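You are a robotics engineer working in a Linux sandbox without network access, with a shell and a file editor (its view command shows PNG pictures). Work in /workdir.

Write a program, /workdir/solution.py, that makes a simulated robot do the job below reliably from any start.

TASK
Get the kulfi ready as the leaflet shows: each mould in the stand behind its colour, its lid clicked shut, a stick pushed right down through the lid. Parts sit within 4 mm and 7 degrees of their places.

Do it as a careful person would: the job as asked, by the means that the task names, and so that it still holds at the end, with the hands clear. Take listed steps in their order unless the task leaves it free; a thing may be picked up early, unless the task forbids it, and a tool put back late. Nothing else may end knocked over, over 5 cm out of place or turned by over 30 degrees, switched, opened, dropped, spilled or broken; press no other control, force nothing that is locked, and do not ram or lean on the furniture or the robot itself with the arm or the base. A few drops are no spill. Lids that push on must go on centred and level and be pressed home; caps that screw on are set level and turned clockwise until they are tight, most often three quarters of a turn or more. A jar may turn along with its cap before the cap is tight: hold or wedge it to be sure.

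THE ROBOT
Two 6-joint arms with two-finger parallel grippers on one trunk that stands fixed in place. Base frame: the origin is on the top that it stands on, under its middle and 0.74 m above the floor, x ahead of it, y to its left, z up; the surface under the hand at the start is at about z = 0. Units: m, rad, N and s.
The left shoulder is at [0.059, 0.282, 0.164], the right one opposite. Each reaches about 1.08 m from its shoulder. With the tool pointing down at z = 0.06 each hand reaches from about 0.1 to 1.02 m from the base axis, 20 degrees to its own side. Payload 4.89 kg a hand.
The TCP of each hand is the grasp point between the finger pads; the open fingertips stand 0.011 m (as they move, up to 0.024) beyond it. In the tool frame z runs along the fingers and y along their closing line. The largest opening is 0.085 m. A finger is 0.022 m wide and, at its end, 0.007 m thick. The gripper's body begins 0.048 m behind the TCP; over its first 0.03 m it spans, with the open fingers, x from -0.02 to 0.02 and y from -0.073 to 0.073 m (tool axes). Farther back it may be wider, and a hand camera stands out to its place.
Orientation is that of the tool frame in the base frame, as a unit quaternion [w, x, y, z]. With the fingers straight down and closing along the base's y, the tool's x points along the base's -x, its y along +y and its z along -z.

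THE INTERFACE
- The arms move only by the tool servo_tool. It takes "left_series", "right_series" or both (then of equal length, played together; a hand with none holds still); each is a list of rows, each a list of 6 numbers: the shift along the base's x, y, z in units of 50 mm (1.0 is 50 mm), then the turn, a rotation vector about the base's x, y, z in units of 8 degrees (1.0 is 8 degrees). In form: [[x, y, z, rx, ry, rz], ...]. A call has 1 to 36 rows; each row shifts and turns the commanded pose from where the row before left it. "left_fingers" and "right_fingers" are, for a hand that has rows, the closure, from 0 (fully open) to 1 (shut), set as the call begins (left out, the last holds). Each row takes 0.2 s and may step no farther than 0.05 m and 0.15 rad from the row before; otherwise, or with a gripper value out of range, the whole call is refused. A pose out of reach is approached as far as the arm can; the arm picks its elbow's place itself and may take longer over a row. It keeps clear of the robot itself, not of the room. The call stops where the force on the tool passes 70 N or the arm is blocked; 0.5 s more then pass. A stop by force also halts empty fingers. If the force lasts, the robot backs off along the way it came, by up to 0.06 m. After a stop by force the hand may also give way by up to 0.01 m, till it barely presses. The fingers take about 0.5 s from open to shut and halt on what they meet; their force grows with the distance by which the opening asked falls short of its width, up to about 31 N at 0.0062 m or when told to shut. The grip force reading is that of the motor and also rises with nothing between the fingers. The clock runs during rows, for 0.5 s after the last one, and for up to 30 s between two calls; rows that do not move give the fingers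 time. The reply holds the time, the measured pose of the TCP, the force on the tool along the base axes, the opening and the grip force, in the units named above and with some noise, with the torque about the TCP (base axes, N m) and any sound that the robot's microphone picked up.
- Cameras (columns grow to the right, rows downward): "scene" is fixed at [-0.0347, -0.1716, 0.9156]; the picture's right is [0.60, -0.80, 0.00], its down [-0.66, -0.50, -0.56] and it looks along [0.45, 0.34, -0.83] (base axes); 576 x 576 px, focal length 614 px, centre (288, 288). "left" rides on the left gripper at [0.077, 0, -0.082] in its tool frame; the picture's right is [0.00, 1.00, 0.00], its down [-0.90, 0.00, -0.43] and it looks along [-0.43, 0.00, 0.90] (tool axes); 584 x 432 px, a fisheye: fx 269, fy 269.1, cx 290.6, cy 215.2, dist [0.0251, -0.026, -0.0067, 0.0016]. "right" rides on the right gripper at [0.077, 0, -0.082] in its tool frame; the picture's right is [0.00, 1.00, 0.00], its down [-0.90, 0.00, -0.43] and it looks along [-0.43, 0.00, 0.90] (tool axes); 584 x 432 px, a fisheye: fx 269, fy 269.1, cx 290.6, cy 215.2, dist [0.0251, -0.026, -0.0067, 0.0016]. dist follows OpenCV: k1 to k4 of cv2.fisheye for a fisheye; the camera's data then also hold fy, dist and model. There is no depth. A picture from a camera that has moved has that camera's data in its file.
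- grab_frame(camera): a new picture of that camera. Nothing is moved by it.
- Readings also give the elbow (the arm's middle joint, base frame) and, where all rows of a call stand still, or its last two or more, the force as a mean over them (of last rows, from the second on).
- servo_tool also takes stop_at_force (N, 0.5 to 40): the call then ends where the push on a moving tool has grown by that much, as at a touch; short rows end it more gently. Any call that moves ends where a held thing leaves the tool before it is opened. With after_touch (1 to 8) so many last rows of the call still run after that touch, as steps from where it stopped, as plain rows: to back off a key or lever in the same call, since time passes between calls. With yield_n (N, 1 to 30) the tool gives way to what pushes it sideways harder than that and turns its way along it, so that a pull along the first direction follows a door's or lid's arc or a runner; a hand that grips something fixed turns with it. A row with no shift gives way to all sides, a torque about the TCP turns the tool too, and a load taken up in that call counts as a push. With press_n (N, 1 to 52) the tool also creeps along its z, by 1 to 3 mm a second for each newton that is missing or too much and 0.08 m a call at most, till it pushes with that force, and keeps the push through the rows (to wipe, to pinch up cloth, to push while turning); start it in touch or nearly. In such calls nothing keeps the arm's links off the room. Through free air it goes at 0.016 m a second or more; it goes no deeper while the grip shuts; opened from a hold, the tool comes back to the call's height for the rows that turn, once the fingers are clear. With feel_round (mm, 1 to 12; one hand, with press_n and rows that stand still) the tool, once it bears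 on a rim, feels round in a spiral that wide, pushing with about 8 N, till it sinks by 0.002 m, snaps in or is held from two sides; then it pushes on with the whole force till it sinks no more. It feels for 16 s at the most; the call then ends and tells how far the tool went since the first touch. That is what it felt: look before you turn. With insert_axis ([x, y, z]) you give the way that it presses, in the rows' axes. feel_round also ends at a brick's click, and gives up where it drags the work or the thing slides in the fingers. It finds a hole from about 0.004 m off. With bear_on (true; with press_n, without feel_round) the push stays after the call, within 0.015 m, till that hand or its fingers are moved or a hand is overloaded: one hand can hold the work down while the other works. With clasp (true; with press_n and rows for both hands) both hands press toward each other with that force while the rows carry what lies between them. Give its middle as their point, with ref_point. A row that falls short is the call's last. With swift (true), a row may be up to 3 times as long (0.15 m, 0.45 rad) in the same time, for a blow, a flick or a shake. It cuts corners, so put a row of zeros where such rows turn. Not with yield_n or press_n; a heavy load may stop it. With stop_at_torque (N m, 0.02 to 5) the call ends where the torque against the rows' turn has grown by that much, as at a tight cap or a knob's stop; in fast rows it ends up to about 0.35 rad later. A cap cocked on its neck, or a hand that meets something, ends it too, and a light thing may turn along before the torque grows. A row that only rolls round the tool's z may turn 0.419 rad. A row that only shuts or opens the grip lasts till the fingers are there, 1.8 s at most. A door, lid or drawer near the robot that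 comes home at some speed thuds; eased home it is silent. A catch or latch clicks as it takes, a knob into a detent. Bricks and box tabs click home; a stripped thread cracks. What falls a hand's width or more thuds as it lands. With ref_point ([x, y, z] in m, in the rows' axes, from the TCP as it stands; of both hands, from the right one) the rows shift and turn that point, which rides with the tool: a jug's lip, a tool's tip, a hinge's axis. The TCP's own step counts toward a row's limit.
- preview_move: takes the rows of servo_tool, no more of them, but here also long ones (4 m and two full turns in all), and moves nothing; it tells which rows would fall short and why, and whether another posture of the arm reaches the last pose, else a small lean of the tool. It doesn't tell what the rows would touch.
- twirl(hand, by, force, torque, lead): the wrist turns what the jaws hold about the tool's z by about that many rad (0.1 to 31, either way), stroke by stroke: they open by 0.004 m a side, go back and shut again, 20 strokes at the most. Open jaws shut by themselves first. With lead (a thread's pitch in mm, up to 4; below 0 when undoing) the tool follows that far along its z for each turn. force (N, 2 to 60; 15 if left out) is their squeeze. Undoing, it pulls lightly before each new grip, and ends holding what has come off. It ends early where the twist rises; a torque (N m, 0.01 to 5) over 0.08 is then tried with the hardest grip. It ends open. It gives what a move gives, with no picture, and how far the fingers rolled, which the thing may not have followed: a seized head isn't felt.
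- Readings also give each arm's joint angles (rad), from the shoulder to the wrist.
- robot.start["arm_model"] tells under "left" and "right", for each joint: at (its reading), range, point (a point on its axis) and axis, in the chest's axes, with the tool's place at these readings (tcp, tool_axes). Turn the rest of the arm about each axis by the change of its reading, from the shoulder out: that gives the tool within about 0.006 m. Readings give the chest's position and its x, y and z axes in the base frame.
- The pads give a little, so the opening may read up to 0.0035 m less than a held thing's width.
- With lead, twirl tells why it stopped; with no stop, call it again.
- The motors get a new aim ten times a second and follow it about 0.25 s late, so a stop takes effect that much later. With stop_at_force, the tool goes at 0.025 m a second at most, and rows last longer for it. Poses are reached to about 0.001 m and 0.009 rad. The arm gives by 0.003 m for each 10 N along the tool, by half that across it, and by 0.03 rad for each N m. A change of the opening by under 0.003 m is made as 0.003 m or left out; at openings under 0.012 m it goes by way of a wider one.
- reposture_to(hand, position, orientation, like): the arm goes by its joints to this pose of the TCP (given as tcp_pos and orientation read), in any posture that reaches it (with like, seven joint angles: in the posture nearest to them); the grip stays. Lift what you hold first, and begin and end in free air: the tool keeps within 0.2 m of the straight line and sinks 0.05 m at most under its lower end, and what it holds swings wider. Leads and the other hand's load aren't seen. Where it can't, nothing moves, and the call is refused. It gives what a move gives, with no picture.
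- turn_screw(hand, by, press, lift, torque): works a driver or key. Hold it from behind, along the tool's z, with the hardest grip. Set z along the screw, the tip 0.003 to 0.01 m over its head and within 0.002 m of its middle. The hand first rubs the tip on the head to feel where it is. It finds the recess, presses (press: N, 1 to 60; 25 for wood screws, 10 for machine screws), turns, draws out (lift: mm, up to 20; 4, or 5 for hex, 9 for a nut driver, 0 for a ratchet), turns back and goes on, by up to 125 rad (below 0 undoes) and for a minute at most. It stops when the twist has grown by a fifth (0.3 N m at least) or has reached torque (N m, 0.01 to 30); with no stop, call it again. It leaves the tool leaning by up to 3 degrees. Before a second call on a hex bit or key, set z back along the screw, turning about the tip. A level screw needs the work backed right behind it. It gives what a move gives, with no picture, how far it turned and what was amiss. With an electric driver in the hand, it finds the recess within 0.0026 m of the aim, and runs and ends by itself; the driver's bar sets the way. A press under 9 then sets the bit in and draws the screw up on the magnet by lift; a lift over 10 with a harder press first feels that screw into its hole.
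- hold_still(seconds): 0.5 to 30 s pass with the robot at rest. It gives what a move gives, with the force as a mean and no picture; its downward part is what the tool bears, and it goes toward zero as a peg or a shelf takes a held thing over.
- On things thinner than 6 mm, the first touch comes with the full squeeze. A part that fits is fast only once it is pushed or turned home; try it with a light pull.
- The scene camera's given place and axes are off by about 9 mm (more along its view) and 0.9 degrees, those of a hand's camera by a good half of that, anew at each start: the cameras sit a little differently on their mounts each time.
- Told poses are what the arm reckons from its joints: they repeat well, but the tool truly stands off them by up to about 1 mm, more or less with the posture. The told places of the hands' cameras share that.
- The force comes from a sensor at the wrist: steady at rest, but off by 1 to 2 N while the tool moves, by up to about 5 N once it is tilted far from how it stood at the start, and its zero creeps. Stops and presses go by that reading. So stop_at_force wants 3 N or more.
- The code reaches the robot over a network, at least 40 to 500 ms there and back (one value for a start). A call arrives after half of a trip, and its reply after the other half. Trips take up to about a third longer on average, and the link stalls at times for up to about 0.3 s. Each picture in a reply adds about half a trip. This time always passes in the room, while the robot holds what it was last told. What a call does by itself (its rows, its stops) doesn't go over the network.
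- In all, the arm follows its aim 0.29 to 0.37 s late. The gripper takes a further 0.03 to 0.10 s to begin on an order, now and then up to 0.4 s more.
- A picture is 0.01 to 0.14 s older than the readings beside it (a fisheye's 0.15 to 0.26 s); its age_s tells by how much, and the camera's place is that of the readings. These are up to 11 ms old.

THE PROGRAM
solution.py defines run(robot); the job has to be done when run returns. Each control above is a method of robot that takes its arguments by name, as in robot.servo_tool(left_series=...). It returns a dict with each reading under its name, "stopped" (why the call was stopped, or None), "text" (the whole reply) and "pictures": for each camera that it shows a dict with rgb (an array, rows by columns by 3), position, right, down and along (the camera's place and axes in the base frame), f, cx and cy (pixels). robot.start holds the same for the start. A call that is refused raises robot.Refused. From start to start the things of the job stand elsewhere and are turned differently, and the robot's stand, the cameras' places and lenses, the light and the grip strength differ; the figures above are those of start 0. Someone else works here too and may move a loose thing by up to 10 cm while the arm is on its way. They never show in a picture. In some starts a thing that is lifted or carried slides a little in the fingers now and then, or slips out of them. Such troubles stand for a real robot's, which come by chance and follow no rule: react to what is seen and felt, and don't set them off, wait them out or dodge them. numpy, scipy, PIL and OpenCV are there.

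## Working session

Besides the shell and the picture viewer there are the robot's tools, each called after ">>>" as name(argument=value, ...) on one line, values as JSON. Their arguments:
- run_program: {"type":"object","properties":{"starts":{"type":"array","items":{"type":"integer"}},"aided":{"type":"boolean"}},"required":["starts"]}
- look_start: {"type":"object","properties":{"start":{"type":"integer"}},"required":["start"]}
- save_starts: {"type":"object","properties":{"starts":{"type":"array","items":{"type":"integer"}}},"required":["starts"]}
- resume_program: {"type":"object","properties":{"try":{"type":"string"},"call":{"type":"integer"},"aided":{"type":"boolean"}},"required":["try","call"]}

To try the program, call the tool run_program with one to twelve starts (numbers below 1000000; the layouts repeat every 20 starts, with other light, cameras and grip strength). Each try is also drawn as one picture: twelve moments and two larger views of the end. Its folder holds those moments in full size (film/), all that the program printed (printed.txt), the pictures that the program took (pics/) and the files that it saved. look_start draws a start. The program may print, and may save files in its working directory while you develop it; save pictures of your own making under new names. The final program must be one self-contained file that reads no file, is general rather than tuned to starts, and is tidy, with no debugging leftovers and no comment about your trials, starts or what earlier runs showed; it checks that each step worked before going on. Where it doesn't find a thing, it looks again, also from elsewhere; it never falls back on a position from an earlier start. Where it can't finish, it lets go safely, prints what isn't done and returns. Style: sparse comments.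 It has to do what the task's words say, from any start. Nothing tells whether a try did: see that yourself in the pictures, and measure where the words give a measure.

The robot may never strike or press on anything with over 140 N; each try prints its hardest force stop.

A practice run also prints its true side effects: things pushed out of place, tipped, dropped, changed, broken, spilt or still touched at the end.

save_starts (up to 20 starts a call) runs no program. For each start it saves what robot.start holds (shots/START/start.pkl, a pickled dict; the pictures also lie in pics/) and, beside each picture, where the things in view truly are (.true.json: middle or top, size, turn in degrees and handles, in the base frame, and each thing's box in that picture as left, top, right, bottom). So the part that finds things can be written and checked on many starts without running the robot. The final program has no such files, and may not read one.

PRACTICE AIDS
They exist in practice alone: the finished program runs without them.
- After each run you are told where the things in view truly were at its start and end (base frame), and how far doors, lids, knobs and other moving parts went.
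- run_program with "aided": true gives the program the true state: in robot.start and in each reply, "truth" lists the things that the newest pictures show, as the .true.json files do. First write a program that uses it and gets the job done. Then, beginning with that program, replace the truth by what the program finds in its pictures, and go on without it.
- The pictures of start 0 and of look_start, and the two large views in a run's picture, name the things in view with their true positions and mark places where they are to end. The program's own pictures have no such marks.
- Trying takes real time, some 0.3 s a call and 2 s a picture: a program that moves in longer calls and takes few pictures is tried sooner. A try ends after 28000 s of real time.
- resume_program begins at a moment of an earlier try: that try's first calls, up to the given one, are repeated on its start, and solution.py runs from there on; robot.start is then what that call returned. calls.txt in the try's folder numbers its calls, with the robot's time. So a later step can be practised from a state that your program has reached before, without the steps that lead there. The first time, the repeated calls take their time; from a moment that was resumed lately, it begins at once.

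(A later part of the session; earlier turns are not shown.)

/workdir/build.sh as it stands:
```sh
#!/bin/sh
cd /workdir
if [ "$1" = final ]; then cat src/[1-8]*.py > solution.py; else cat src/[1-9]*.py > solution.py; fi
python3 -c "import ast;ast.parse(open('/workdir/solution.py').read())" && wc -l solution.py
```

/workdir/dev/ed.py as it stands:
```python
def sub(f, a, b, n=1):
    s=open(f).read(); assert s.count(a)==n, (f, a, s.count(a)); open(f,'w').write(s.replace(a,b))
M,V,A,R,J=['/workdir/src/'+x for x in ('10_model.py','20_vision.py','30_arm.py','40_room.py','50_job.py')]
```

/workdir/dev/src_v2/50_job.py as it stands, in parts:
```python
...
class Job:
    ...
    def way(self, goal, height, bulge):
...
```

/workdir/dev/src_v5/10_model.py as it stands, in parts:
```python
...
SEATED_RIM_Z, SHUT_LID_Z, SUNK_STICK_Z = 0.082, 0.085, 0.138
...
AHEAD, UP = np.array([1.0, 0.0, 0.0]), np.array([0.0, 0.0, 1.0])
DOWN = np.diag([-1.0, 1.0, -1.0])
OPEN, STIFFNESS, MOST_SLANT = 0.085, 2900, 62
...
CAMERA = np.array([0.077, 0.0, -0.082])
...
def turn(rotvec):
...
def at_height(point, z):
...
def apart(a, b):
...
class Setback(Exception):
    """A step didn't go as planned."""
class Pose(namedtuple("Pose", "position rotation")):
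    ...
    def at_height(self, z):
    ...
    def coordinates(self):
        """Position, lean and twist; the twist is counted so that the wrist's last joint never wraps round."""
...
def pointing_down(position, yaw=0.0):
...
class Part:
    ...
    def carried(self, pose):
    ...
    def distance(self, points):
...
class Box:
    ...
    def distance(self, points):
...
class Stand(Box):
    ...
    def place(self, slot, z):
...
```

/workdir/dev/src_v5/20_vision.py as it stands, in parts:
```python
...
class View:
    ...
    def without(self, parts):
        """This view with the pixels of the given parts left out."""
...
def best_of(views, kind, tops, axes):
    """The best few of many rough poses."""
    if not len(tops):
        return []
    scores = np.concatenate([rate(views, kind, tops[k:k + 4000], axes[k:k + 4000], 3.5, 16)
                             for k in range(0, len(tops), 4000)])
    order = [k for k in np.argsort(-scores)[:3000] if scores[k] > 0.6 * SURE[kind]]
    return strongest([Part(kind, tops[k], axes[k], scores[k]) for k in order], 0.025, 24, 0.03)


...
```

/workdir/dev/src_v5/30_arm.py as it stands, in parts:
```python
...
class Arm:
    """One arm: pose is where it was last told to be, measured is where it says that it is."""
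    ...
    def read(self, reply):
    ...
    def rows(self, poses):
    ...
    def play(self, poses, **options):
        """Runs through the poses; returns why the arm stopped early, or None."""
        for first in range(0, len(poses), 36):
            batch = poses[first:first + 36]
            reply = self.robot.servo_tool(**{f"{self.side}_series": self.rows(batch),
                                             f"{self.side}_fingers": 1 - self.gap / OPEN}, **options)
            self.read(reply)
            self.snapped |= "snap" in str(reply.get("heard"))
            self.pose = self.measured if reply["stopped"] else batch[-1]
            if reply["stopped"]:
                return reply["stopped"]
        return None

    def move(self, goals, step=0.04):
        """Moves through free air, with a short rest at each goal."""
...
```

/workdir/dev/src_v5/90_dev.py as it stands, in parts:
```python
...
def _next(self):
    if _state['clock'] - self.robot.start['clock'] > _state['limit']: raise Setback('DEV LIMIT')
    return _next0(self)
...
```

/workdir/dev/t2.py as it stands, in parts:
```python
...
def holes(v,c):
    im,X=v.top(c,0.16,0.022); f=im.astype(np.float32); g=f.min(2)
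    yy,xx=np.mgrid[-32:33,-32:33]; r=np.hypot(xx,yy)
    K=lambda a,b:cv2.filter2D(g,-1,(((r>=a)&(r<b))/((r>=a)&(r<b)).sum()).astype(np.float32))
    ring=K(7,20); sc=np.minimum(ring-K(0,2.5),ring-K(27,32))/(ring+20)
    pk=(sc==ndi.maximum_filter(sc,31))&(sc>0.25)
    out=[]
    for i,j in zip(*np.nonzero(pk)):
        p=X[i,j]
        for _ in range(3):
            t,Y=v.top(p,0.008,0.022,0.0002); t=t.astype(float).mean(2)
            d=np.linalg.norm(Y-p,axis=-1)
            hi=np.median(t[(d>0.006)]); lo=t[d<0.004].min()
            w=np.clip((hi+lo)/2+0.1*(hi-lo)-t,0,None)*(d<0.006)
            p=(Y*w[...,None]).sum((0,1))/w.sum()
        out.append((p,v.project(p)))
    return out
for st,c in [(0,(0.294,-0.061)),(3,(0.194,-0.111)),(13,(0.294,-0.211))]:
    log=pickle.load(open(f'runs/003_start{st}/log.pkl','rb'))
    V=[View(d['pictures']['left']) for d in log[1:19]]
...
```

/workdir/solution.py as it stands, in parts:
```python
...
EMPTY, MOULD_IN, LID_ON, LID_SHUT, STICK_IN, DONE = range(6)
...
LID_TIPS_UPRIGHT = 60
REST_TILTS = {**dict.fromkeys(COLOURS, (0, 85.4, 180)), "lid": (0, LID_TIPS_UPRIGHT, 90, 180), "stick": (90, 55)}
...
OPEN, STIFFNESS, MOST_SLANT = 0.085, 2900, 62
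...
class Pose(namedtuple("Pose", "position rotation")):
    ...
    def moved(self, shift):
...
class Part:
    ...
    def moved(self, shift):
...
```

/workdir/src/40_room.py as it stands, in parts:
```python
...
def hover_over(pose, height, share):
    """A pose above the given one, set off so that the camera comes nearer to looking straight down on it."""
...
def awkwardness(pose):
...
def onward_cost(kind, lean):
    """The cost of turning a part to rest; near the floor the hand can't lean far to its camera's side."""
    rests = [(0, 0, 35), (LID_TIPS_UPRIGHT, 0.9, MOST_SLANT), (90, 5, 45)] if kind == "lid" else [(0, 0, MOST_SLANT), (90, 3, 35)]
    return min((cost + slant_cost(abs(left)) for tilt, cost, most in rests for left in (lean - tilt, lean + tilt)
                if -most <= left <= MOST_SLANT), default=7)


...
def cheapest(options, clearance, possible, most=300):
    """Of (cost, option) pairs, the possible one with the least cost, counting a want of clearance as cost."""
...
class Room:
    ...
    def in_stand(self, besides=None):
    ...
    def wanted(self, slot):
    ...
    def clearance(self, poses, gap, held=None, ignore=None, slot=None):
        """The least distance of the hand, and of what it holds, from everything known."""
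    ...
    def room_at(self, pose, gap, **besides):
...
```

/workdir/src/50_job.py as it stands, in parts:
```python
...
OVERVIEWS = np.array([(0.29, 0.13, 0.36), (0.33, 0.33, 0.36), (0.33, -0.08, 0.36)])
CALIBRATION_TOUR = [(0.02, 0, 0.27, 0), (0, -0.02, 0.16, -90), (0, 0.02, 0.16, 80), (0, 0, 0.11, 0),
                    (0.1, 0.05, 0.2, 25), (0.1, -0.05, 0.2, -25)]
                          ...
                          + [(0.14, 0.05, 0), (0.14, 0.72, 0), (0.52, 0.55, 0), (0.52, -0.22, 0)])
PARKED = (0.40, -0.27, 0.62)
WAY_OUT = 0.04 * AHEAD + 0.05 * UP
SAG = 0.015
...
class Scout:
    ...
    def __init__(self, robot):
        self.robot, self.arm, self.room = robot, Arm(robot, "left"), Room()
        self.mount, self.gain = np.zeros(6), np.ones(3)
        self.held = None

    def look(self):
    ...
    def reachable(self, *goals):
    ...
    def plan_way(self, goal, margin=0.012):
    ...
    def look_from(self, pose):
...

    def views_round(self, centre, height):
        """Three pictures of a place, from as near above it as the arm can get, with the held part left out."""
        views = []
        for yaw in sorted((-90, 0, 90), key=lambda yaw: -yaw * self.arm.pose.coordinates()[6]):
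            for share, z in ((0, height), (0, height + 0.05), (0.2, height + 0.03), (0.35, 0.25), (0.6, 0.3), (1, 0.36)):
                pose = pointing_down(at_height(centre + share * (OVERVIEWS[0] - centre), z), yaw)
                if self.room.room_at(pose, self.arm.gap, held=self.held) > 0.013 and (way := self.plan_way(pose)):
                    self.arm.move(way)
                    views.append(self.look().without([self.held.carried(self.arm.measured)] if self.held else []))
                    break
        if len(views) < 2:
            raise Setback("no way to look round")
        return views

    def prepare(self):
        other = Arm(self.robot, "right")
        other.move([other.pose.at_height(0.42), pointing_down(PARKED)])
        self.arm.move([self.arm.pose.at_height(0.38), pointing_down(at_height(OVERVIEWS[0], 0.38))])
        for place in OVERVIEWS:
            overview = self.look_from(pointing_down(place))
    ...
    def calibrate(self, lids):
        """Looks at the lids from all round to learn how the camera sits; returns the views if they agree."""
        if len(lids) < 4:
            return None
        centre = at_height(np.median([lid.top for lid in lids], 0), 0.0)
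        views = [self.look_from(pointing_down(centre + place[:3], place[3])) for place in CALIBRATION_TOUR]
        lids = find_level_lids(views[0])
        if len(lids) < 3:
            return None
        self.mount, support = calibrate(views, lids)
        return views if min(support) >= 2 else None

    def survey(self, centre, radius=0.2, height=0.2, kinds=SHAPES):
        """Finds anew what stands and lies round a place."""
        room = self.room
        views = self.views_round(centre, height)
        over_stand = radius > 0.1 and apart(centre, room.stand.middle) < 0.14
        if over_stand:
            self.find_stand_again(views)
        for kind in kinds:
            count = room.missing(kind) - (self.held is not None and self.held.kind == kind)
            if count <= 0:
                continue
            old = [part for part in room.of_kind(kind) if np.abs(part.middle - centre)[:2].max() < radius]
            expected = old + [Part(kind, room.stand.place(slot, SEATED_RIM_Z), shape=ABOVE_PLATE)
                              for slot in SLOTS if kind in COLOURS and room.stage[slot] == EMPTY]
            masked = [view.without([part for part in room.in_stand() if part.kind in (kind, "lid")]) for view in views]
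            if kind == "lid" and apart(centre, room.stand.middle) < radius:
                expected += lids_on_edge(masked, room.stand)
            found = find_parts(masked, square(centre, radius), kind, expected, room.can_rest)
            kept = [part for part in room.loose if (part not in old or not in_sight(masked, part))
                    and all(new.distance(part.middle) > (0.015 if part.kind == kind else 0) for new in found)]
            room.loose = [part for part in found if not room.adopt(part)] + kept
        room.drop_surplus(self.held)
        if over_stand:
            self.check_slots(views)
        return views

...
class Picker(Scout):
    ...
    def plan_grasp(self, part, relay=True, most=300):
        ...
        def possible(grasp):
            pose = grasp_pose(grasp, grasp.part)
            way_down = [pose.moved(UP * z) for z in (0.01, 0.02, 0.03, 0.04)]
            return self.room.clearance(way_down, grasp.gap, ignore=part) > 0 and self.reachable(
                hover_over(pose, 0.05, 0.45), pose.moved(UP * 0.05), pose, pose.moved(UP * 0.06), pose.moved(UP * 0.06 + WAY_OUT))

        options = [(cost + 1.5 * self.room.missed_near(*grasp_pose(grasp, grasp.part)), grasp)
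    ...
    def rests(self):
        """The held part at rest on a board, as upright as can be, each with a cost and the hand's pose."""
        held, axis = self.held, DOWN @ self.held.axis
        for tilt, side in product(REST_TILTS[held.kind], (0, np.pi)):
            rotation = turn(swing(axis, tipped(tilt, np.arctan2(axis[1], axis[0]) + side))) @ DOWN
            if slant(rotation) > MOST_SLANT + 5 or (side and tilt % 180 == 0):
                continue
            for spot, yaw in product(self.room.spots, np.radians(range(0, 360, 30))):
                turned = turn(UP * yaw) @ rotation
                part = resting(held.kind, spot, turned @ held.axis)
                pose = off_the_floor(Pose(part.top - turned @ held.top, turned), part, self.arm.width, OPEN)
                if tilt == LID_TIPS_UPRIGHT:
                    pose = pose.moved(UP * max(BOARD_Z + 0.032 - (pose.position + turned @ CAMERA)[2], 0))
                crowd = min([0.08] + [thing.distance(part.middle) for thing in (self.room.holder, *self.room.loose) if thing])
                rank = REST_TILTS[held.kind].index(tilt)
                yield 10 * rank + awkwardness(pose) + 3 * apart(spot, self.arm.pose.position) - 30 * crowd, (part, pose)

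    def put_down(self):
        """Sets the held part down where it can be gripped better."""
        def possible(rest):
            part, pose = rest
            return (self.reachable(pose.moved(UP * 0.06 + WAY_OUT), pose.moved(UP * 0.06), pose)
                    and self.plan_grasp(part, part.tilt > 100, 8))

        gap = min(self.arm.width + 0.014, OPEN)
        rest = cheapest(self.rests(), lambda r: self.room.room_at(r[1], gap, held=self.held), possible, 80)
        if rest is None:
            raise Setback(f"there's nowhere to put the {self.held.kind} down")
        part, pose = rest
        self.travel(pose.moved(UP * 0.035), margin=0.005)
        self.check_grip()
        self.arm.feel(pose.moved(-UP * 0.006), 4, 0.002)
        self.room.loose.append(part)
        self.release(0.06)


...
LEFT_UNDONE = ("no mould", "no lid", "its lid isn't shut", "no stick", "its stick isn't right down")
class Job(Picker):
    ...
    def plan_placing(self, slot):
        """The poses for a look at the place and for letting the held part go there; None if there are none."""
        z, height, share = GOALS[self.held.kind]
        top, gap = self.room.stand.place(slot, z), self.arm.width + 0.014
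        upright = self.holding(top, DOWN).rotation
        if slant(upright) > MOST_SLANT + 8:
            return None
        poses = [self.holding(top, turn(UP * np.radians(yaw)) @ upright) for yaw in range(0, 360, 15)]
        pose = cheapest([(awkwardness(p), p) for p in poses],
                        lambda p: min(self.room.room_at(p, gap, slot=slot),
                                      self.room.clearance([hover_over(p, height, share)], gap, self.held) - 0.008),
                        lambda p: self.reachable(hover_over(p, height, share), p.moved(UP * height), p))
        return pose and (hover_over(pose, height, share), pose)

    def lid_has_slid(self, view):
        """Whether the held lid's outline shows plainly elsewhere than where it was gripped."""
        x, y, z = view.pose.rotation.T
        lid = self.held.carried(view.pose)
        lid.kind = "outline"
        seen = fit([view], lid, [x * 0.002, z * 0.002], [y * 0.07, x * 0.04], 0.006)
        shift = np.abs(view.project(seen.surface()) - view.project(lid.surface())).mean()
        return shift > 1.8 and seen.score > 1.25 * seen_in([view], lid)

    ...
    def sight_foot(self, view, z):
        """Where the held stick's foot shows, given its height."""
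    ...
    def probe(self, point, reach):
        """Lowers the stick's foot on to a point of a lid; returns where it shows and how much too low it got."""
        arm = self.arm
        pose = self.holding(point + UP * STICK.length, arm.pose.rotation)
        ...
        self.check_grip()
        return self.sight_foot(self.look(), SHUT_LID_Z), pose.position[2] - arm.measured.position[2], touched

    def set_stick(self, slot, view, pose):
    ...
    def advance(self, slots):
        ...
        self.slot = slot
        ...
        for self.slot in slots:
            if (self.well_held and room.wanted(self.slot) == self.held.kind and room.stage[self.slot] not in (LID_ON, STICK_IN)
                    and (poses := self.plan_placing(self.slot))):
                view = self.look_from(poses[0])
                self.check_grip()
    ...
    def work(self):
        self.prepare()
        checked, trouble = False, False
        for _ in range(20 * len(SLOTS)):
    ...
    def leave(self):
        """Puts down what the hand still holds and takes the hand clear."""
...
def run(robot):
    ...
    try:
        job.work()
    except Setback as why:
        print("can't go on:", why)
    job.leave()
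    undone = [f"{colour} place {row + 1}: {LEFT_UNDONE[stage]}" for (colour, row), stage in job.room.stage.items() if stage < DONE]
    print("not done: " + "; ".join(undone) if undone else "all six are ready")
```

View /workdir/dev/m1.png

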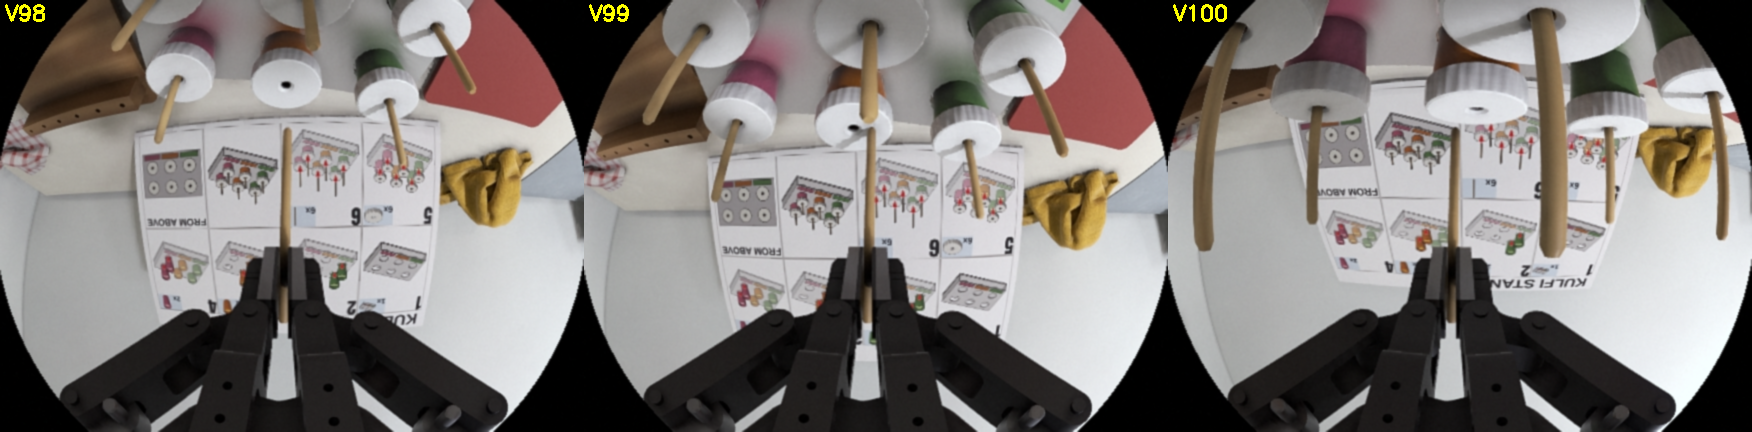

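```bash
cd /workdir && cp -r src dev/src_v6pre && python3 - <<'E'
exec(open('/workdir/dev/ed.py').read())
sub(J,'''PARKED = (0.40, -0.27, 0.62)
''','''PARKING = [pointing_down((0.42, -0.27, 0.6)), Pose(np.array([0.46, -0.28, 0.85]), turn([0, -1.05, 0]) @ DOWN)]
''')
sub(J,'''    def views_round(self, centre, height):
        """Three pictures of a place, from as near above it as the arm can get, with the held part left out."""
        views = []
        for yaw in sorted((-90, 0, 90), key=lambda yaw: -yaw * self.arm.pose.coordinates()[6]):
            for share, z in ((0, height), (0, height + 0.05), (0.2, height + 0.03), (0.35, 0.25), (0.6, 0.3), (1, 0.36)):
                pose = pointing_down(at_height(centre + share * (OVERVIEWS[0] - centre), z), yaw)
                if self.room.room_at(pose, self.arm.gap, held=self.held) > 0.013 and (way := self.plan_way(pose)):
                    self.arm.move(way)
                    views.append(self.look().without([self.held.carried(self.arm.measured)] if self.held else []))
                    break
        if len(views) < 2:
            raise Setback("no way to look round")
        return views

    def prepare(self):
        other = Arm(self.robot, "right")
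        other.move([other.pose.at_height(0.42), pointing_down(PARKED)])
        self.arm.move([self.arm.pose.at_height(0.38), pointing_down(at_height(OVERVIEWS[0], 0.38))])
''','''    def look_near(self, place, yaw):
        """A picture from as near a place as the arm can get, with the held part left out; None if there's no way."""
        height = place[2]
        for share, z in ((0, height), (0, height + 0.05), (0.2, height + 0.03), (0.35, 0.25), (0.6, 0.3), (1, 0.36)):
            pose = pointing_down(at_height(place + share * (OVERVIEWS[0] - place), z), yaw)
            if self.room.room_at(pose, self.arm.gap, held=self.held) > 0.013 and (way := self.plan_way(pose)):
                self.arm.move(way)
                return self.look().without([self.held.carried(self.arm.measured)] if self.held else [])
        return None

    def look_round(self, stations):
        views = [view for place, yaw in stations if (view := self.look_near(place, yaw))]
        if len(views) < len(stations) - 1:
            raise Setback("no way to look round")
        return views

    def prepare(self):
        """Takes the idle arm up out of the way and finds the stand and the parts."""
        if self.idle_arm.pose.position[2] < PARKING[0].position[2]:
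            self.idle_arm.move([self.idle_arm.pose.at_height(0.42), *PARKING])
        self.arm.move([self.arm.pose.at_height(0.38), pointing_down(at_height(OVERVIEWS[0], 0.38))])
''')
sub(J,'''        self.robot, self.arm, self.room = robot, Arm(robot, "left"), Room()
''','''        self.robot, self.room = robot, Room()
        self.arm, self.idle_arm = Arm(robot, "left"), Arm(robot, "right")
''')
sub(J,'''        views = [self.look_from(pointing_down(centre + place[:3], place[3])) for place in CALIBRATION_TOUR]
''','''        views = self.look_round([(centre + station[:3], station[3]) for station in CALIBRATION_TOUR])
''')
sub(J,'''        views = self.views_round(centre, height)
''','''        yaws = sorted((-90, 0, 90), key=lambda yaw: -yaw * self.arm.pose.coordinates()[6])
        views = self.look_round([(at_height(centre, height), yaw) for yaw in yaws])
''')
sub(J,'''        pose = cheapest([(awkwardness(p), p) for p in poses],
                        lambda p: min(''','''        pose = cheapest([(awkwardness(p) + 2 * (self.held.kind == "stick" and self.is_sight_barred(p, slot)), p) for p in poses],
                        lambda p: min(''')
sub(J,'''    def lid_has_slid(self, view):''','''    def is_sight_barred(self, pose, slot):
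        """Whether another stick would show at the foot of the held one when that touches the lid."""
        foot = self.held.carried(pose).foot
        line = np.linspace(pose.position + pose.rotation @ CAMERA, foot - 0.03 * UP, 30) + UP * (SHUT_LID_Z - foot[2])
        return any(part.kind == "stick" and part.distance(line).min() < 0.018 for part in self.room.in_stand(slot))

    def lid_has_slid(self, view):''')
sub(J,'''        return self.sight_foot(self.look(), SHUT_LID_Z), pose.position[2] - arm.measured.position[2], touched
''','''        foot = self.sight_foot(self.look(), SHUT_LID_Z)
        if touched and apart(foot, point) > 0.03:
            raise Setback("the stick's foot doesn't show where it should")
        return foot, pose.position[2] - arm.measured.position[2], touched
''')
sub(J,'''    try:
        job.work()
    except Setback as why:
        print("can't go on:", why)
    job.leave()
''','''    for _ in range(3):
        try:
            job.prepare()
        except Setback as why:
            print("setback:", why)
        else:
            job.work()
            break
    job.leave()
''')
sub(J,'''        self.prepare()
        checked, trouble''','''        checked, trouble''')
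sub(A,'''            reply = self.robot.servo_tool(**{f"{self.side}_series": self.rows(batch),
                                             f"{self.side}_fingers": 1 - self.gap / OPEN}, **options)
''','''            try:
                reply = self.robot.servo_tool(**{f"{self.side}_series": self.rows(batch),
                                                 f"{self.side}_fingers": 1 - self.gap / OPEN}, **options)
            except self.robot.Refused as why:
                raise Setback(str(why)) from why
''')
sub('/workdir/src/90_dev.py',"""raise Setback('DEV LIMIT')""","""return []""")
E
grep -n "views_round" src/*.py dev/*.py; ./build.sh
```

```text
dev/extra_dropdata.py:12:    _log('DROPPED',kind,_f(p)); vs=self.views_round(at_height(p,0)); _marks.append((kind,p,[v.n for v in vs],_plain(room.loose)))
dev/t24.py:11:    V=[view(S,k) for k in ids]; j.arm=FakeArm(V[1].pose); j.views_round=lambda *a:V
1894 solution.py
```

>>> run_program(starts=[333,317,318,353,327], aided=true)

```text
start 333: the program ran to its end; ended at 812 s after 508 calls; force stops 0; side effects: none; picture: runs/032_start333/film.png
truly, at the start (base frame, m): kulfi stand middle [0.333, 0.06, 0.022], turned -96.0 degrees; green mould middle [0.401, 0.325, 0.046], turned -91.0 degrees; bamboo stick middle [0.427, -0.121, 0.064], turned -90.0 degrees; green mould middle [0.293, 0.403, 0.046], turned -91.0 degrees; bamboo stick middle [0.427, -0.157, 0.064], turned -90.0 degrees; orange mould middle [0.29, 0.251, 0.046], turned -91.0 degrees; bamboo stick middle [0.427, -0.193, 0.064], turned -90.0 degrees; orange mould middle [0.403, 0.401, 0.046], turned -91.0 degrees; bamboo stick middle [0.427, -0.229, 0.064], turned -90.0 degrees; pink mould middle [0.298, 0.317,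 0.046], turned -105.0 degrees; bamboo stick middle [0.427, -0.265, 0.064], turned -90.0 degrees; pink mould middle [0.4, 0.249, 0.046], turned -91.0 degrees; bamboo stick middle [0.427, -0.301, 0.064], turned -90.0 degrees; mould lid middle [0.259, -0.131, 0.016], turned 90.0 degrees; mould lid middle [0.259, -0.211, 0.016], turned 90.0 degrees; mould lid middle [0.259, -0.291, 0.016], turned 90.0 degrees
truly, at the end (base frame, m): kulfi stand middle [0.334, 0.06, 0.022], turned -96.0 degrees; green mould middle [0.386, 0.13, 0.045], turned -85.0 degrees; bamboo stick middle [0.378, 0.054, 0.083], turned -41.0 degrees; green mould middle [0.314, 0.137, 0.045], turned -84.0 degrees; bamboo stick middle [0.307, 0.063, 0.083], turned -41.0 degrees; orange mould middle [0.378, 0.055, 0.045], turned -130.0 degrees; bamboo stick middle [0.386, 0.13, 0.083], turned -41.0 degrees; orange mould middle [0.307, 0.063, 0.045], turned -84.0 degrees; bamboo stick middle [0.315, 0.137, 0.083], turned -140.0 degrees; pink mould middle [0.297, -0.011, 0.045], turned -99.0 degrees; bamboo stick middle [0.37, -0.019, 0.083], turned -140.0 degrees; pink mould middle [0.37, -0.019, 0.045], turned -85.0 degrees; bamboo stick middle [0.298, -0.011, 0.083], turned -80.0 degrees; mould lid middle [0.307, 0.063, 0.079], turned 99.0 degrees; mould lid middle [0.314, 0.137, 0.079], turned 113.0 degrees; mould lid middle [0.297, -0.011, 0.079], turned 112.0 degrees
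all six are ready

start 317: the program ran to its end; ended at 701 s after 536 calls; force stops 0; side effects: none; picture: runs/032_start317/film.png
truly, at the start (base frame, m): kulfi stand middle [0.344, 0.105, 0.022], turned -97.0 degrees; green mould middle [0.393, 0.363, 0.046], turned -92.0 degrees; bamboo stick middle [0.427, -0.071, 0.064], turned -90.0 degrees; green mould middle [0.286, 0.443, 0.046], turned -92.0 degrees; bamboo stick middle [0.427, -0.107, 0.064], turned -90.0 degrees; orange mould middle [0.28, 0.291, 0.046], turned -92.0 degrees; bamboo stick middle [0.427, -0.143, 0.064], turned -90.0 degrees; orange mould middle [0.396, 0.439, 0.046], turned -92.0 degrees; bamboo stick middle [0.427, -0.179, 0.064], turned -90.0 degrees; pink mould middle [0.283, 0.367, 0.046], turned -92.0 degrees; bamboo stick middle [0.427, -0.215, 0.064], turned -90.0 degrees; pink mould middle [0.39, 0.287, 0.046], turned -92.0 degrees; bamboo stick middle [0.427, -0.251, 0.064], turned -90.0 degrees; mould lid middle [0.259, -0.081, 0.016], turned 90.0 degrees; mould lid middle [0.259, -0.161, 0.016], turned 90.0 degrees; mould lid middle [0.259, -0.241, 0.016], turned 90.0 degrees
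truly, at the end (base frame, m): kulfi stand middle [0.344, 0.105, 0.022], turned -97.0 degrees; green mould middle [0.398, 0.175, 0.045], turned -87.0 degrees; bamboo stick middle [0.389, 0.099, 0.083], turned -41.0 degrees; green mould middle [0.326, 0.184, 0.045], turned -86.0 degrees; bamboo stick middle [0.316, 0.109, 0.083], turned -139.0 degrees; orange mould middle [0.389, 0.099, 0.045], turned -84.0 degrees; bamboo stick middle [0.399, 0.175, 0.083], turned -139.0 degrees; orange mould middle [0.316, 0.109, 0.045], turned -86.0 degrees; bamboo stick middle [0.326, 0.183, 0.083], turned -140.0 degrees; pink mould middle [0.309, 0.034, 0.045], turned -84.0 degrees; bamboo stick middle [0.378, 0.024, 0.083], turned -140.0 degrees; pink mould middle [0.379, 0.025, 0.045], turned -27.0 degrees; bamboo stick middle [0.309, 0.034, 0.083], turned -101.0 degrees; mould lid middle [0.316, 0.109, 0.079], turned 81.0 degrees; mould lid middle [0.326, 0.184, 0.079], turned 96.0 degrees; mould lid middle [0.309, 0.034, 0.079], turned 98.0 degrees
setback: stopped in row 4 (left hand): the held thing left the tool; the commanded pose is now the measured one
all six are ready

start 318: the program ran to its end; ended at 739 s after 542 calls; force stops 0; side effects: none; picture: runs/032_start318/film.png
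truly, at the start (base frame, m): kulfi stand middle [0.332, 0.201, 0.022], turned -86.0 degrees; green mould middle [0.394, 0.486, 0.046], turned -84.0 degrees; bamboo stick middle [0.427, 0.029, 0.064], turned -90.0 degrees; green mould middle [0.276, 0.549, 0.046], turned -84.0 degrees; bamboo stick middle [0.427, -0.007, 0.064], turned -90.0 degrees; orange mould middle [0.293, 0.398, 0.046], turned -84.0 degrees; bamboo stick middle [0.427, -0.043, 0.064], turned -90.0 degrees; orange mould middle [0.385, 0.561, 0.046], turned -84.0 degrees; bamboo stick middle [0.427, -0.079, 0.064], turned -90.0 degrees; pink mould middle [0.284, 0.473, 0.046], turned -84.0 degrees; bamboo stick middle [0.427, -0.115, 0.064], turned -90.0 degrees; pink mould middle [0.416, 0.402, 0.046], turned 171.0 degrees; bamboo stick middle [0.427, -0.151, 0.064], turned -90.0 degrees; mould lid middle [0.259, 0.019, 0.016], turned 90.0 degrees; mould lid middle [0.259, -0.061, 0.016], turned 90.0 degrees; mould lid middle [0.259, -0.141, 0.016], turned 90.0 degrees
truly, at the end (base frame, m): kulfi stand middle [0.332, 0.201, 0.022], turned -86.0 degrees; green mould middle [0.371, 0.279, 0.045], turned -87.0 degrees; bamboo stick middle [0.304, 0.199, 0.083], turned 176.0 degrees; green mould middle [0.299, 0.274, 0.045], turned -86.0 degrees; bamboo stick middle [0.311, 0.125, 0.083], turned -100.0 degrees; orange mould middle [0.376, 0.205, 0.045], turned -88.0 degrees; bamboo stick middle [0.371, 0.279, 0.083], turned -139.0 degrees; orange mould middle [0.304, 0.199, 0.045], turned -76.0 degrees; bamboo stick middle [0.299, 0.273, 0.083], turned -35.0 degrees; pink mould middle [0.31, 0.125, 0.045], turned -88.0 degrees; bamboo stick middle [0.383, 0.13, 0.083], turned -121.0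 degrees; pink mould middle [0.382, 0.13, 0.045], turned 166.0 degrees; bamboo stick middle [0.377, 0.205, 0.083], turned -96.0 degrees; mould lid middle [0.304, 0.199, 0.079], turned 74.0 degrees; mould lid middle [0.299, 0.274, 0.079], turned 85.0 degrees; mould lid middle [0.31, 0.125, 0.079], turned 85.0 degrees
setback: stopped in row 6 (left hand): the held thing left the tool; the commanded pose is now the measured one
all six are ready

start 353: the program ran to its end; ended at 744 s after 531 calls; force stops 0; side effects: none; picture: runs/032_start353/film.png
truly, at the start (base frame, m): kulfi stand middle [0.333, 0.06, 0.022], turned -96.0 degrees; green mould middle [0.401, 0.325, 0.046], turned -91.0 degrees; bamboo stick middle [0.427, -0.121, 0.064], turned -90.0 degrees; green mould middle [0.293, 0.403, 0.046], turned -91.0 degrees; bamboo stick middle [0.427, -0.157, 0.064], turned -90.0 degrees; orange mould middle [0.29, 0.251, 0.046], turned -91.0 degrees; bamboo stick middle [0.427, -0.193, 0.064], turned -90.0 degrees; orange mould middle [0.403, 0.401, 0.046], turned -91.0 degrees; bamboo stick middle [0.427, -0.229, 0.064], turned -90.0 degrees; pink mould middle [0.298, 0.317, 0.046], turned -105.0 degrees; bamboo stick middle [0.427, -0.265, 0.064], turned -90.0 degrees; pink mould middle [0.4, 0.249, 0.046], turned -91.0 degrees; bamboo stick middle [0.427, -0.301, 0.064], turned -90.0 degrees; mould lid middle [0.259, -0.131, 0.016], turned 90.0 degrees; mould lid middle [0.259, -0.211, 0.016], turned 90.0 degrees; mould lid middle [0.259, -0.291, 0.016], turned 90.0 degrees
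truly, at the end (base frame, m): kulfi stand middle [0.334, 0.06, 0.022], turned -96.0 degrees; green mould middle [0.386, 0.13, 0.045], turned -71.0 degrees; bamboo stick middle [0.379, 0.056, 0.083], turned -39.0 degrees; green mould middle [0.315, 0.139, 0.045], turned -84.0 degrees; bamboo stick middle [0.308, 0.064, 0.083], turned -40.0 degrees; orange mould middle [0.378, 0.056, 0.045], turned -131.0 degrees; bamboo stick middle [0.386, 0.13, 0.083], turned -139.0 degrees; orange mould middle [0.307, 0.065, 0.045], turned -83.0 degrees; bamboo stick middle [0.316, 0.139, 0.083], turned -41.0 degrees; pink mould middle [0.298, -0.011, 0.045], turned -99.0 degrees; bamboo stick middle [0.371, -0.018, 0.083], turned -139.0 degrees; pink mould middle [0.37, -0.018, 0.045], turned -83.0 degrees; bamboo stick middle [0.298, -0.011, 0.083], turned -80.0 degrees; mould lid middle [0.307, 0.065, 0.079], turned 98.0 degrees; mould lid middle [0.315, 0.139, 0.079], turned 114.0 degrees; mould lid middle [0.37, -0.018, 0.079], turned 113.0 degrees
setback: the lid isn't where it was
all six are ready

start 327: the program ran to its end; ended at 779 s after 517 calls; force stops 0; side effects: none; picture: runs/032_start327/film.png
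truly, at the start (base frame, m): kulfi stand middle [0.358, 0.094, 0.022], turned 5.0 degrees; green mould middle [0.395, 0.37, 0.046], turned -85.0 degrees; bamboo stick middle [0.427, -0.071, 0.064], turned -90.0 degrees; green mould middle [0.278, 0.435, 0.046], turned -85.0 degrees; bamboo stick middle [0.427, -0.107, 0.064], turned -90.0 degrees; orange mould middle [0.293, 0.284, 0.046], turned -85.0 degrees; bamboo stick middle [0.427, -0.143, 0.064], turned -90.0 degrees; orange mould middle [0.385, 0.458, 0.046], turned -130.0 degrees; bamboo stick middle [0.427, -0.179, 0.064], turned -90.0 degrees; pink mould middle [0.285, 0.36, 0.046], turned -85.0 degrees; bamboo stick middle [0.427, -0.215, 0.064], turned -90.0 degrees; pink mould middle [0.402, 0.294, 0.046], turned -85.0 degrees; bamboo stick middle [0.427, -0.251, 0.064], turned -90.0 degrees; mould lid middle [0.259, -0.081, 0.016], turned 90.0 degrees; mould lid middle [0.259, -0.161, 0.016], turned 90.0 degrees; mould lid middle [0.259, -0.241, 0.016], turned 90.0 degrees
truly, at the end (base frame, m): kulfi stand middle [0.358, 0.094, 0.022], turned 5.0 degrees; green mould middle [0.28, 0.131, 0.045], turned -90.0 degrees; bamboo stick middle [0.356, 0.137, 0.083], turned -36.0 degrees; green mould middle [0.286, 0.061, 0.045], turned -90.0 degrees; bamboo stick middle [0.362, 0.065, 0.083], turned -139.0 degrees; orange mould middle [0.356, 0.137, 0.045], turned -60.0 degrees; bamboo stick middle [0.281, 0.131, 0.083], turned -139.0 degrees; orange mould middle [0.361, 0.066, 0.045], turned -134.0 degrees; bamboo stick middle [0.287, 0.06, 0.083], turned -36.0 degrees; pink mould middle [0.435, 0.071, 0.045], turned -90.0 degrees; bamboo stick middle [0.43, 0.142, 0.083], turned -139.0 degrees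; pink mould middle [0.43, 0.143, 0.045], turned -89.0 degrees; bamboo stick middle [0.435, 0.071, 0.083], turned -100.0 degrees; mould lid middle [0.361, 0.066, 0.079], turned 57.0 degrees; mould lid middle [0.286, 0.061, 0.079], turned 54.0 degrees; mould lid middle [0.435, 0.071, 0.079], turned 55.0 degrees
all six are ready
```

```bash
cd /workdir; dev/tr.sh 032_start353 230 | head -60; for r in 333 317 318 353 327; do echo $r $(grep -c preview runs/032_start$r/log.txt) $(tail -1 runs/032_start$r/log.txt); done
```

```text
311 == ADVANCE call 271 ('pink', 0) 333311  [12, 12, 12, 12, 12]
313 plan_grasp [lid[(339.6 -289.5 22.0) L s0.76]] -> G[P[(339.6 -289.5 31.9) tw-7] lean0 d6 gap68]
316 LOOK V43 P[(373.9 -293.5 61.3) tw-6]  stick [0.427, -0.301, 0.064] t0 z[0.009, 0.119]
317 fit [[V43], lid[(339.6 -289.5 22.0) L s0.76]] -> lid[(335.9 -287.2 22.0) L s-0.10]
320 !!! the lid isn't where it was
331 find_parts  -> [lid[(259.9 -289.7 22.0) L s0.80], lid[(339.3 -238.7 21.6) L s0.82]] 7.8s
332 find_parts  -> [stick[(427.8 -119.2 119.0) L s0.80], stick[(428.2 -299.5 119.0) L s0.72], stick[(428.5 -263.6 119.0) L s0.71], stick[(428.6 -190.7 119.0) L s0.67], stick[(428.0 -227.0 119.0) L s0.57], stick[(427.5 -155.6 119.0) L 
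333    survey  -> [V44, V45, V46] 12.7s
333 1 cpu 23.713958933
317 0 cpu 43.770098118
318 0 cpu 34.024373011
353 1 cpu 36.439964323
327 0 cpu 23.902198771
```

```bash
cd /workdir && rm -rf dev/src_v6pre && cp -r src dev/src_v6 && ./build.sh final && awk 'length>125{print FILENAME": "FNR": "length}' src/[1-5]*.py; python3 -m pyflakes solution.py 2>&1 | head; python3 - <<'E'
import ast,re
s=open('/workdir/solution.py').read()
t=ast.parse(s)
names=[]
for n in ast.walk(t):
    if isinstance(n,(ast.FunctionDef,ast.ClassDef)): names.append(n.name)
for n in t.body:
    if isinstance(n,ast.Assign):
        for x in ast.walk(n.targets[0]):
            if isinstance(x,ast.Name): names.append(x.id)
print([n for n in set(names) if len(re.findall(r'\b%s\b'%n,s))<2])
E
```

```text
1782 solution.py
src/40_room.py: 58: 130
src/50_job.py: 210: 130
src/50_job.py: 320: 126
src/50_job.py: 370: 129
src/50_job.py: 560: 127
src/50_job.py: 629: 131
python3.13: No module named pyflakes
[]
```

```bash
cd /workdir && python3 - <<'E'
exec(open('/workdir/dev/ed.py').read())
sub(R,'''    rests = [(0, 0, 35), (LID_TIPS_UPRIGHT, 0.9, MOST_SLANT), (90, 5, 45)] if kind == "lid" else [(0, 0, MOST_SLANT), (90, 3, 35)]
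''','''    rests = ([(0, 0, 35), (LID_TIPS_UPRIGHT, 0.9, MOST_SLANT), (90, 5, 45)] if kind == "lid" else
             [(0, 0, MOST_SLANT), (90, 3, 35)])
''')
sub(J,'''            return self.room.clearance(way_down, grasp.gap, ignore=part) > 0 and self.reachable(
                hover_over(pose, 0.05, 0.45), pose.moved(UP * 0.05), pose, pose.moved(UP * 0.06), pose.moved(UP * 0.06 + WAY_OUT))
''','''            way_up = [pose, pose.moved(UP * 0.06), pose.moved(UP * 0.06 + WAY_OUT)]
            return (self.room.clearance(way_down, grasp.gap, ignore=part) > 0
                    and self.reachable(hover_over(pose, 0.05, 0.45), pose.moved(UP * 0.05), *way_up))
''')
sub(J,'''                crowd = min([0.08] + [thing.distance(part.middle) for thing in (self.room.holder, *self.room.loose) if thing])
                rank = REST_TILTS[held.kind].index(tilt)
                yield 10 * rank + awkwardness(pose) + 3 * apart(spot, self.arm.pose.position) - 30 * crowd, (part, pose)
''','''                free = min([0.08] + [thing.distance(part.middle) for thing in (room.holder, *room.loose) if thing])
                rank = REST_TILTS[held.kind].index(tilt)
                yield 10 * rank + awkwardness(pose) + 3 * apart(spot, self.arm.pose.position) - 30 * free, (part, pose)
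''')
sub(J,'''        held, axis = self.held, DOWN @ self.held.axis
''','''        room, held, axis = self.room, self.held, DOWN @ self.held.axis
''')
sub(J,'''product(self.room.spots, np.radians''','''product(room.spots, np.radians''')
sub(J,'''        pose = cheapest([(awkwardness(p) + 2 * (self.held.kind == "stick" and self.is_sight_barred(p, slot)), p) for p in poses],
''','''        barred = [self.held.kind == "stick" and self.is_sight_barred(p, slot) for p in poses]
        pose = cheapest([(awkwardness(p) + 2 * bar, p) for p, bar in zip(poses, barred)],
''')
sub(J,'''            if (self.well_held and room.wanted(self.slot) == self.held.kind and room.stage[self.slot] not in (LID_ON, STICK_IN)
                    and (poses := self.plan_placing(self.slot))):
''','''            suits = room.wanted(self.slot) == self.held.kind and room.stage[self.slot] not in (LID_ON, STICK_IN)
            if self.well_held and suits and (poses := self.plan_placing(self.slot)):
''')
sub(J,'''    undone = [f"{colour} place {row + 1}: {LEFT_UNDONE[stage]}" for (colour, row), stage in job.room.stage.items() if stage < DONE]
''','''    undone = [f"{colour} place {row + 1}: {LEFT_UNDONE[stage]}"
              for (colour, row), stage in job.room.stage.items() if stage < DONE]
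''')
E
./build.sh final; sed -n '/^    def leave/,$p' solution.py
```

```text
1786 solution.py
    def leave(self):
        """Puts down what the hand still holds and takes the hand clear."""
        for step in (self.back_off, self.put_down, lambda: self.travel(pointing_down(OVERVIEWS[0]))):
            try:
                if self.held or step != self.put_down:
                    step()
            except Setback as why:
                print("setback:", why)


def run(robot):
    job = Job(robot)
    for _ in range(3):
        try:
            job.prepare()
        except Setback as why:
            print("setback:", why)
        else:
            job.work()
            break
    job.leave()
    undone = [f"{colour} place {row + 1}: {LEFT_UNDONE[stage]}"
              for (colour, row), stage in job.room.stage.items() if stage < DONE]
    print("not done: " + "; ".join(undone) if undone else "all six are ready")
```

```bash
cd /workdir && python3 - <<'E'
exec(open('/workdir/dev/ed.py').read())
sub(J,'''        """Sets the held part down where it can be gripped better."""
        def possible(rest):
            part, pose = rest
            return (self.reachable(pose.moved(UP * 0.06 + WAY_OUT), pose.moved(UP * 0.06), pose)
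                    and self.plan_grasp(part, part.tilt > 100, 8))

        gap = min(self.arm.width + 0.014, OPEN)
        rest = cheapest(self.rests(), lambda r: self.room.room_at(r[1], gap, held=self.held), possible, 80)
        if rest is None:
''','''        """Sets the held part down, if possible where it can be gripped better."""
        def room_for(rest):
            return self.room.room_at(rest[1], min(self.arm.width + 0.014, OPEN), held=self.held)

        def in_reach(rest):
            return self.reachable(rest[1].moved(UP * 0.06 + WAY_OUT), rest[1].moved(UP * 0.06), rest[1])

        def handy(rest):
            return in_reach(rest) and self.plan_grasp(rest[0], rest[0].tilt > 100, 8)

        rests = list(self.rests())
        rest = cheapest(rests, room_for, handy, 80) or cheapest(rests, room_for, in_reach)
        if rest is None:
''')
E
./build.sh final; rm -rf dev/src_v6; cp -r src dev/src_v6
```

```text
1790 solution.py
```

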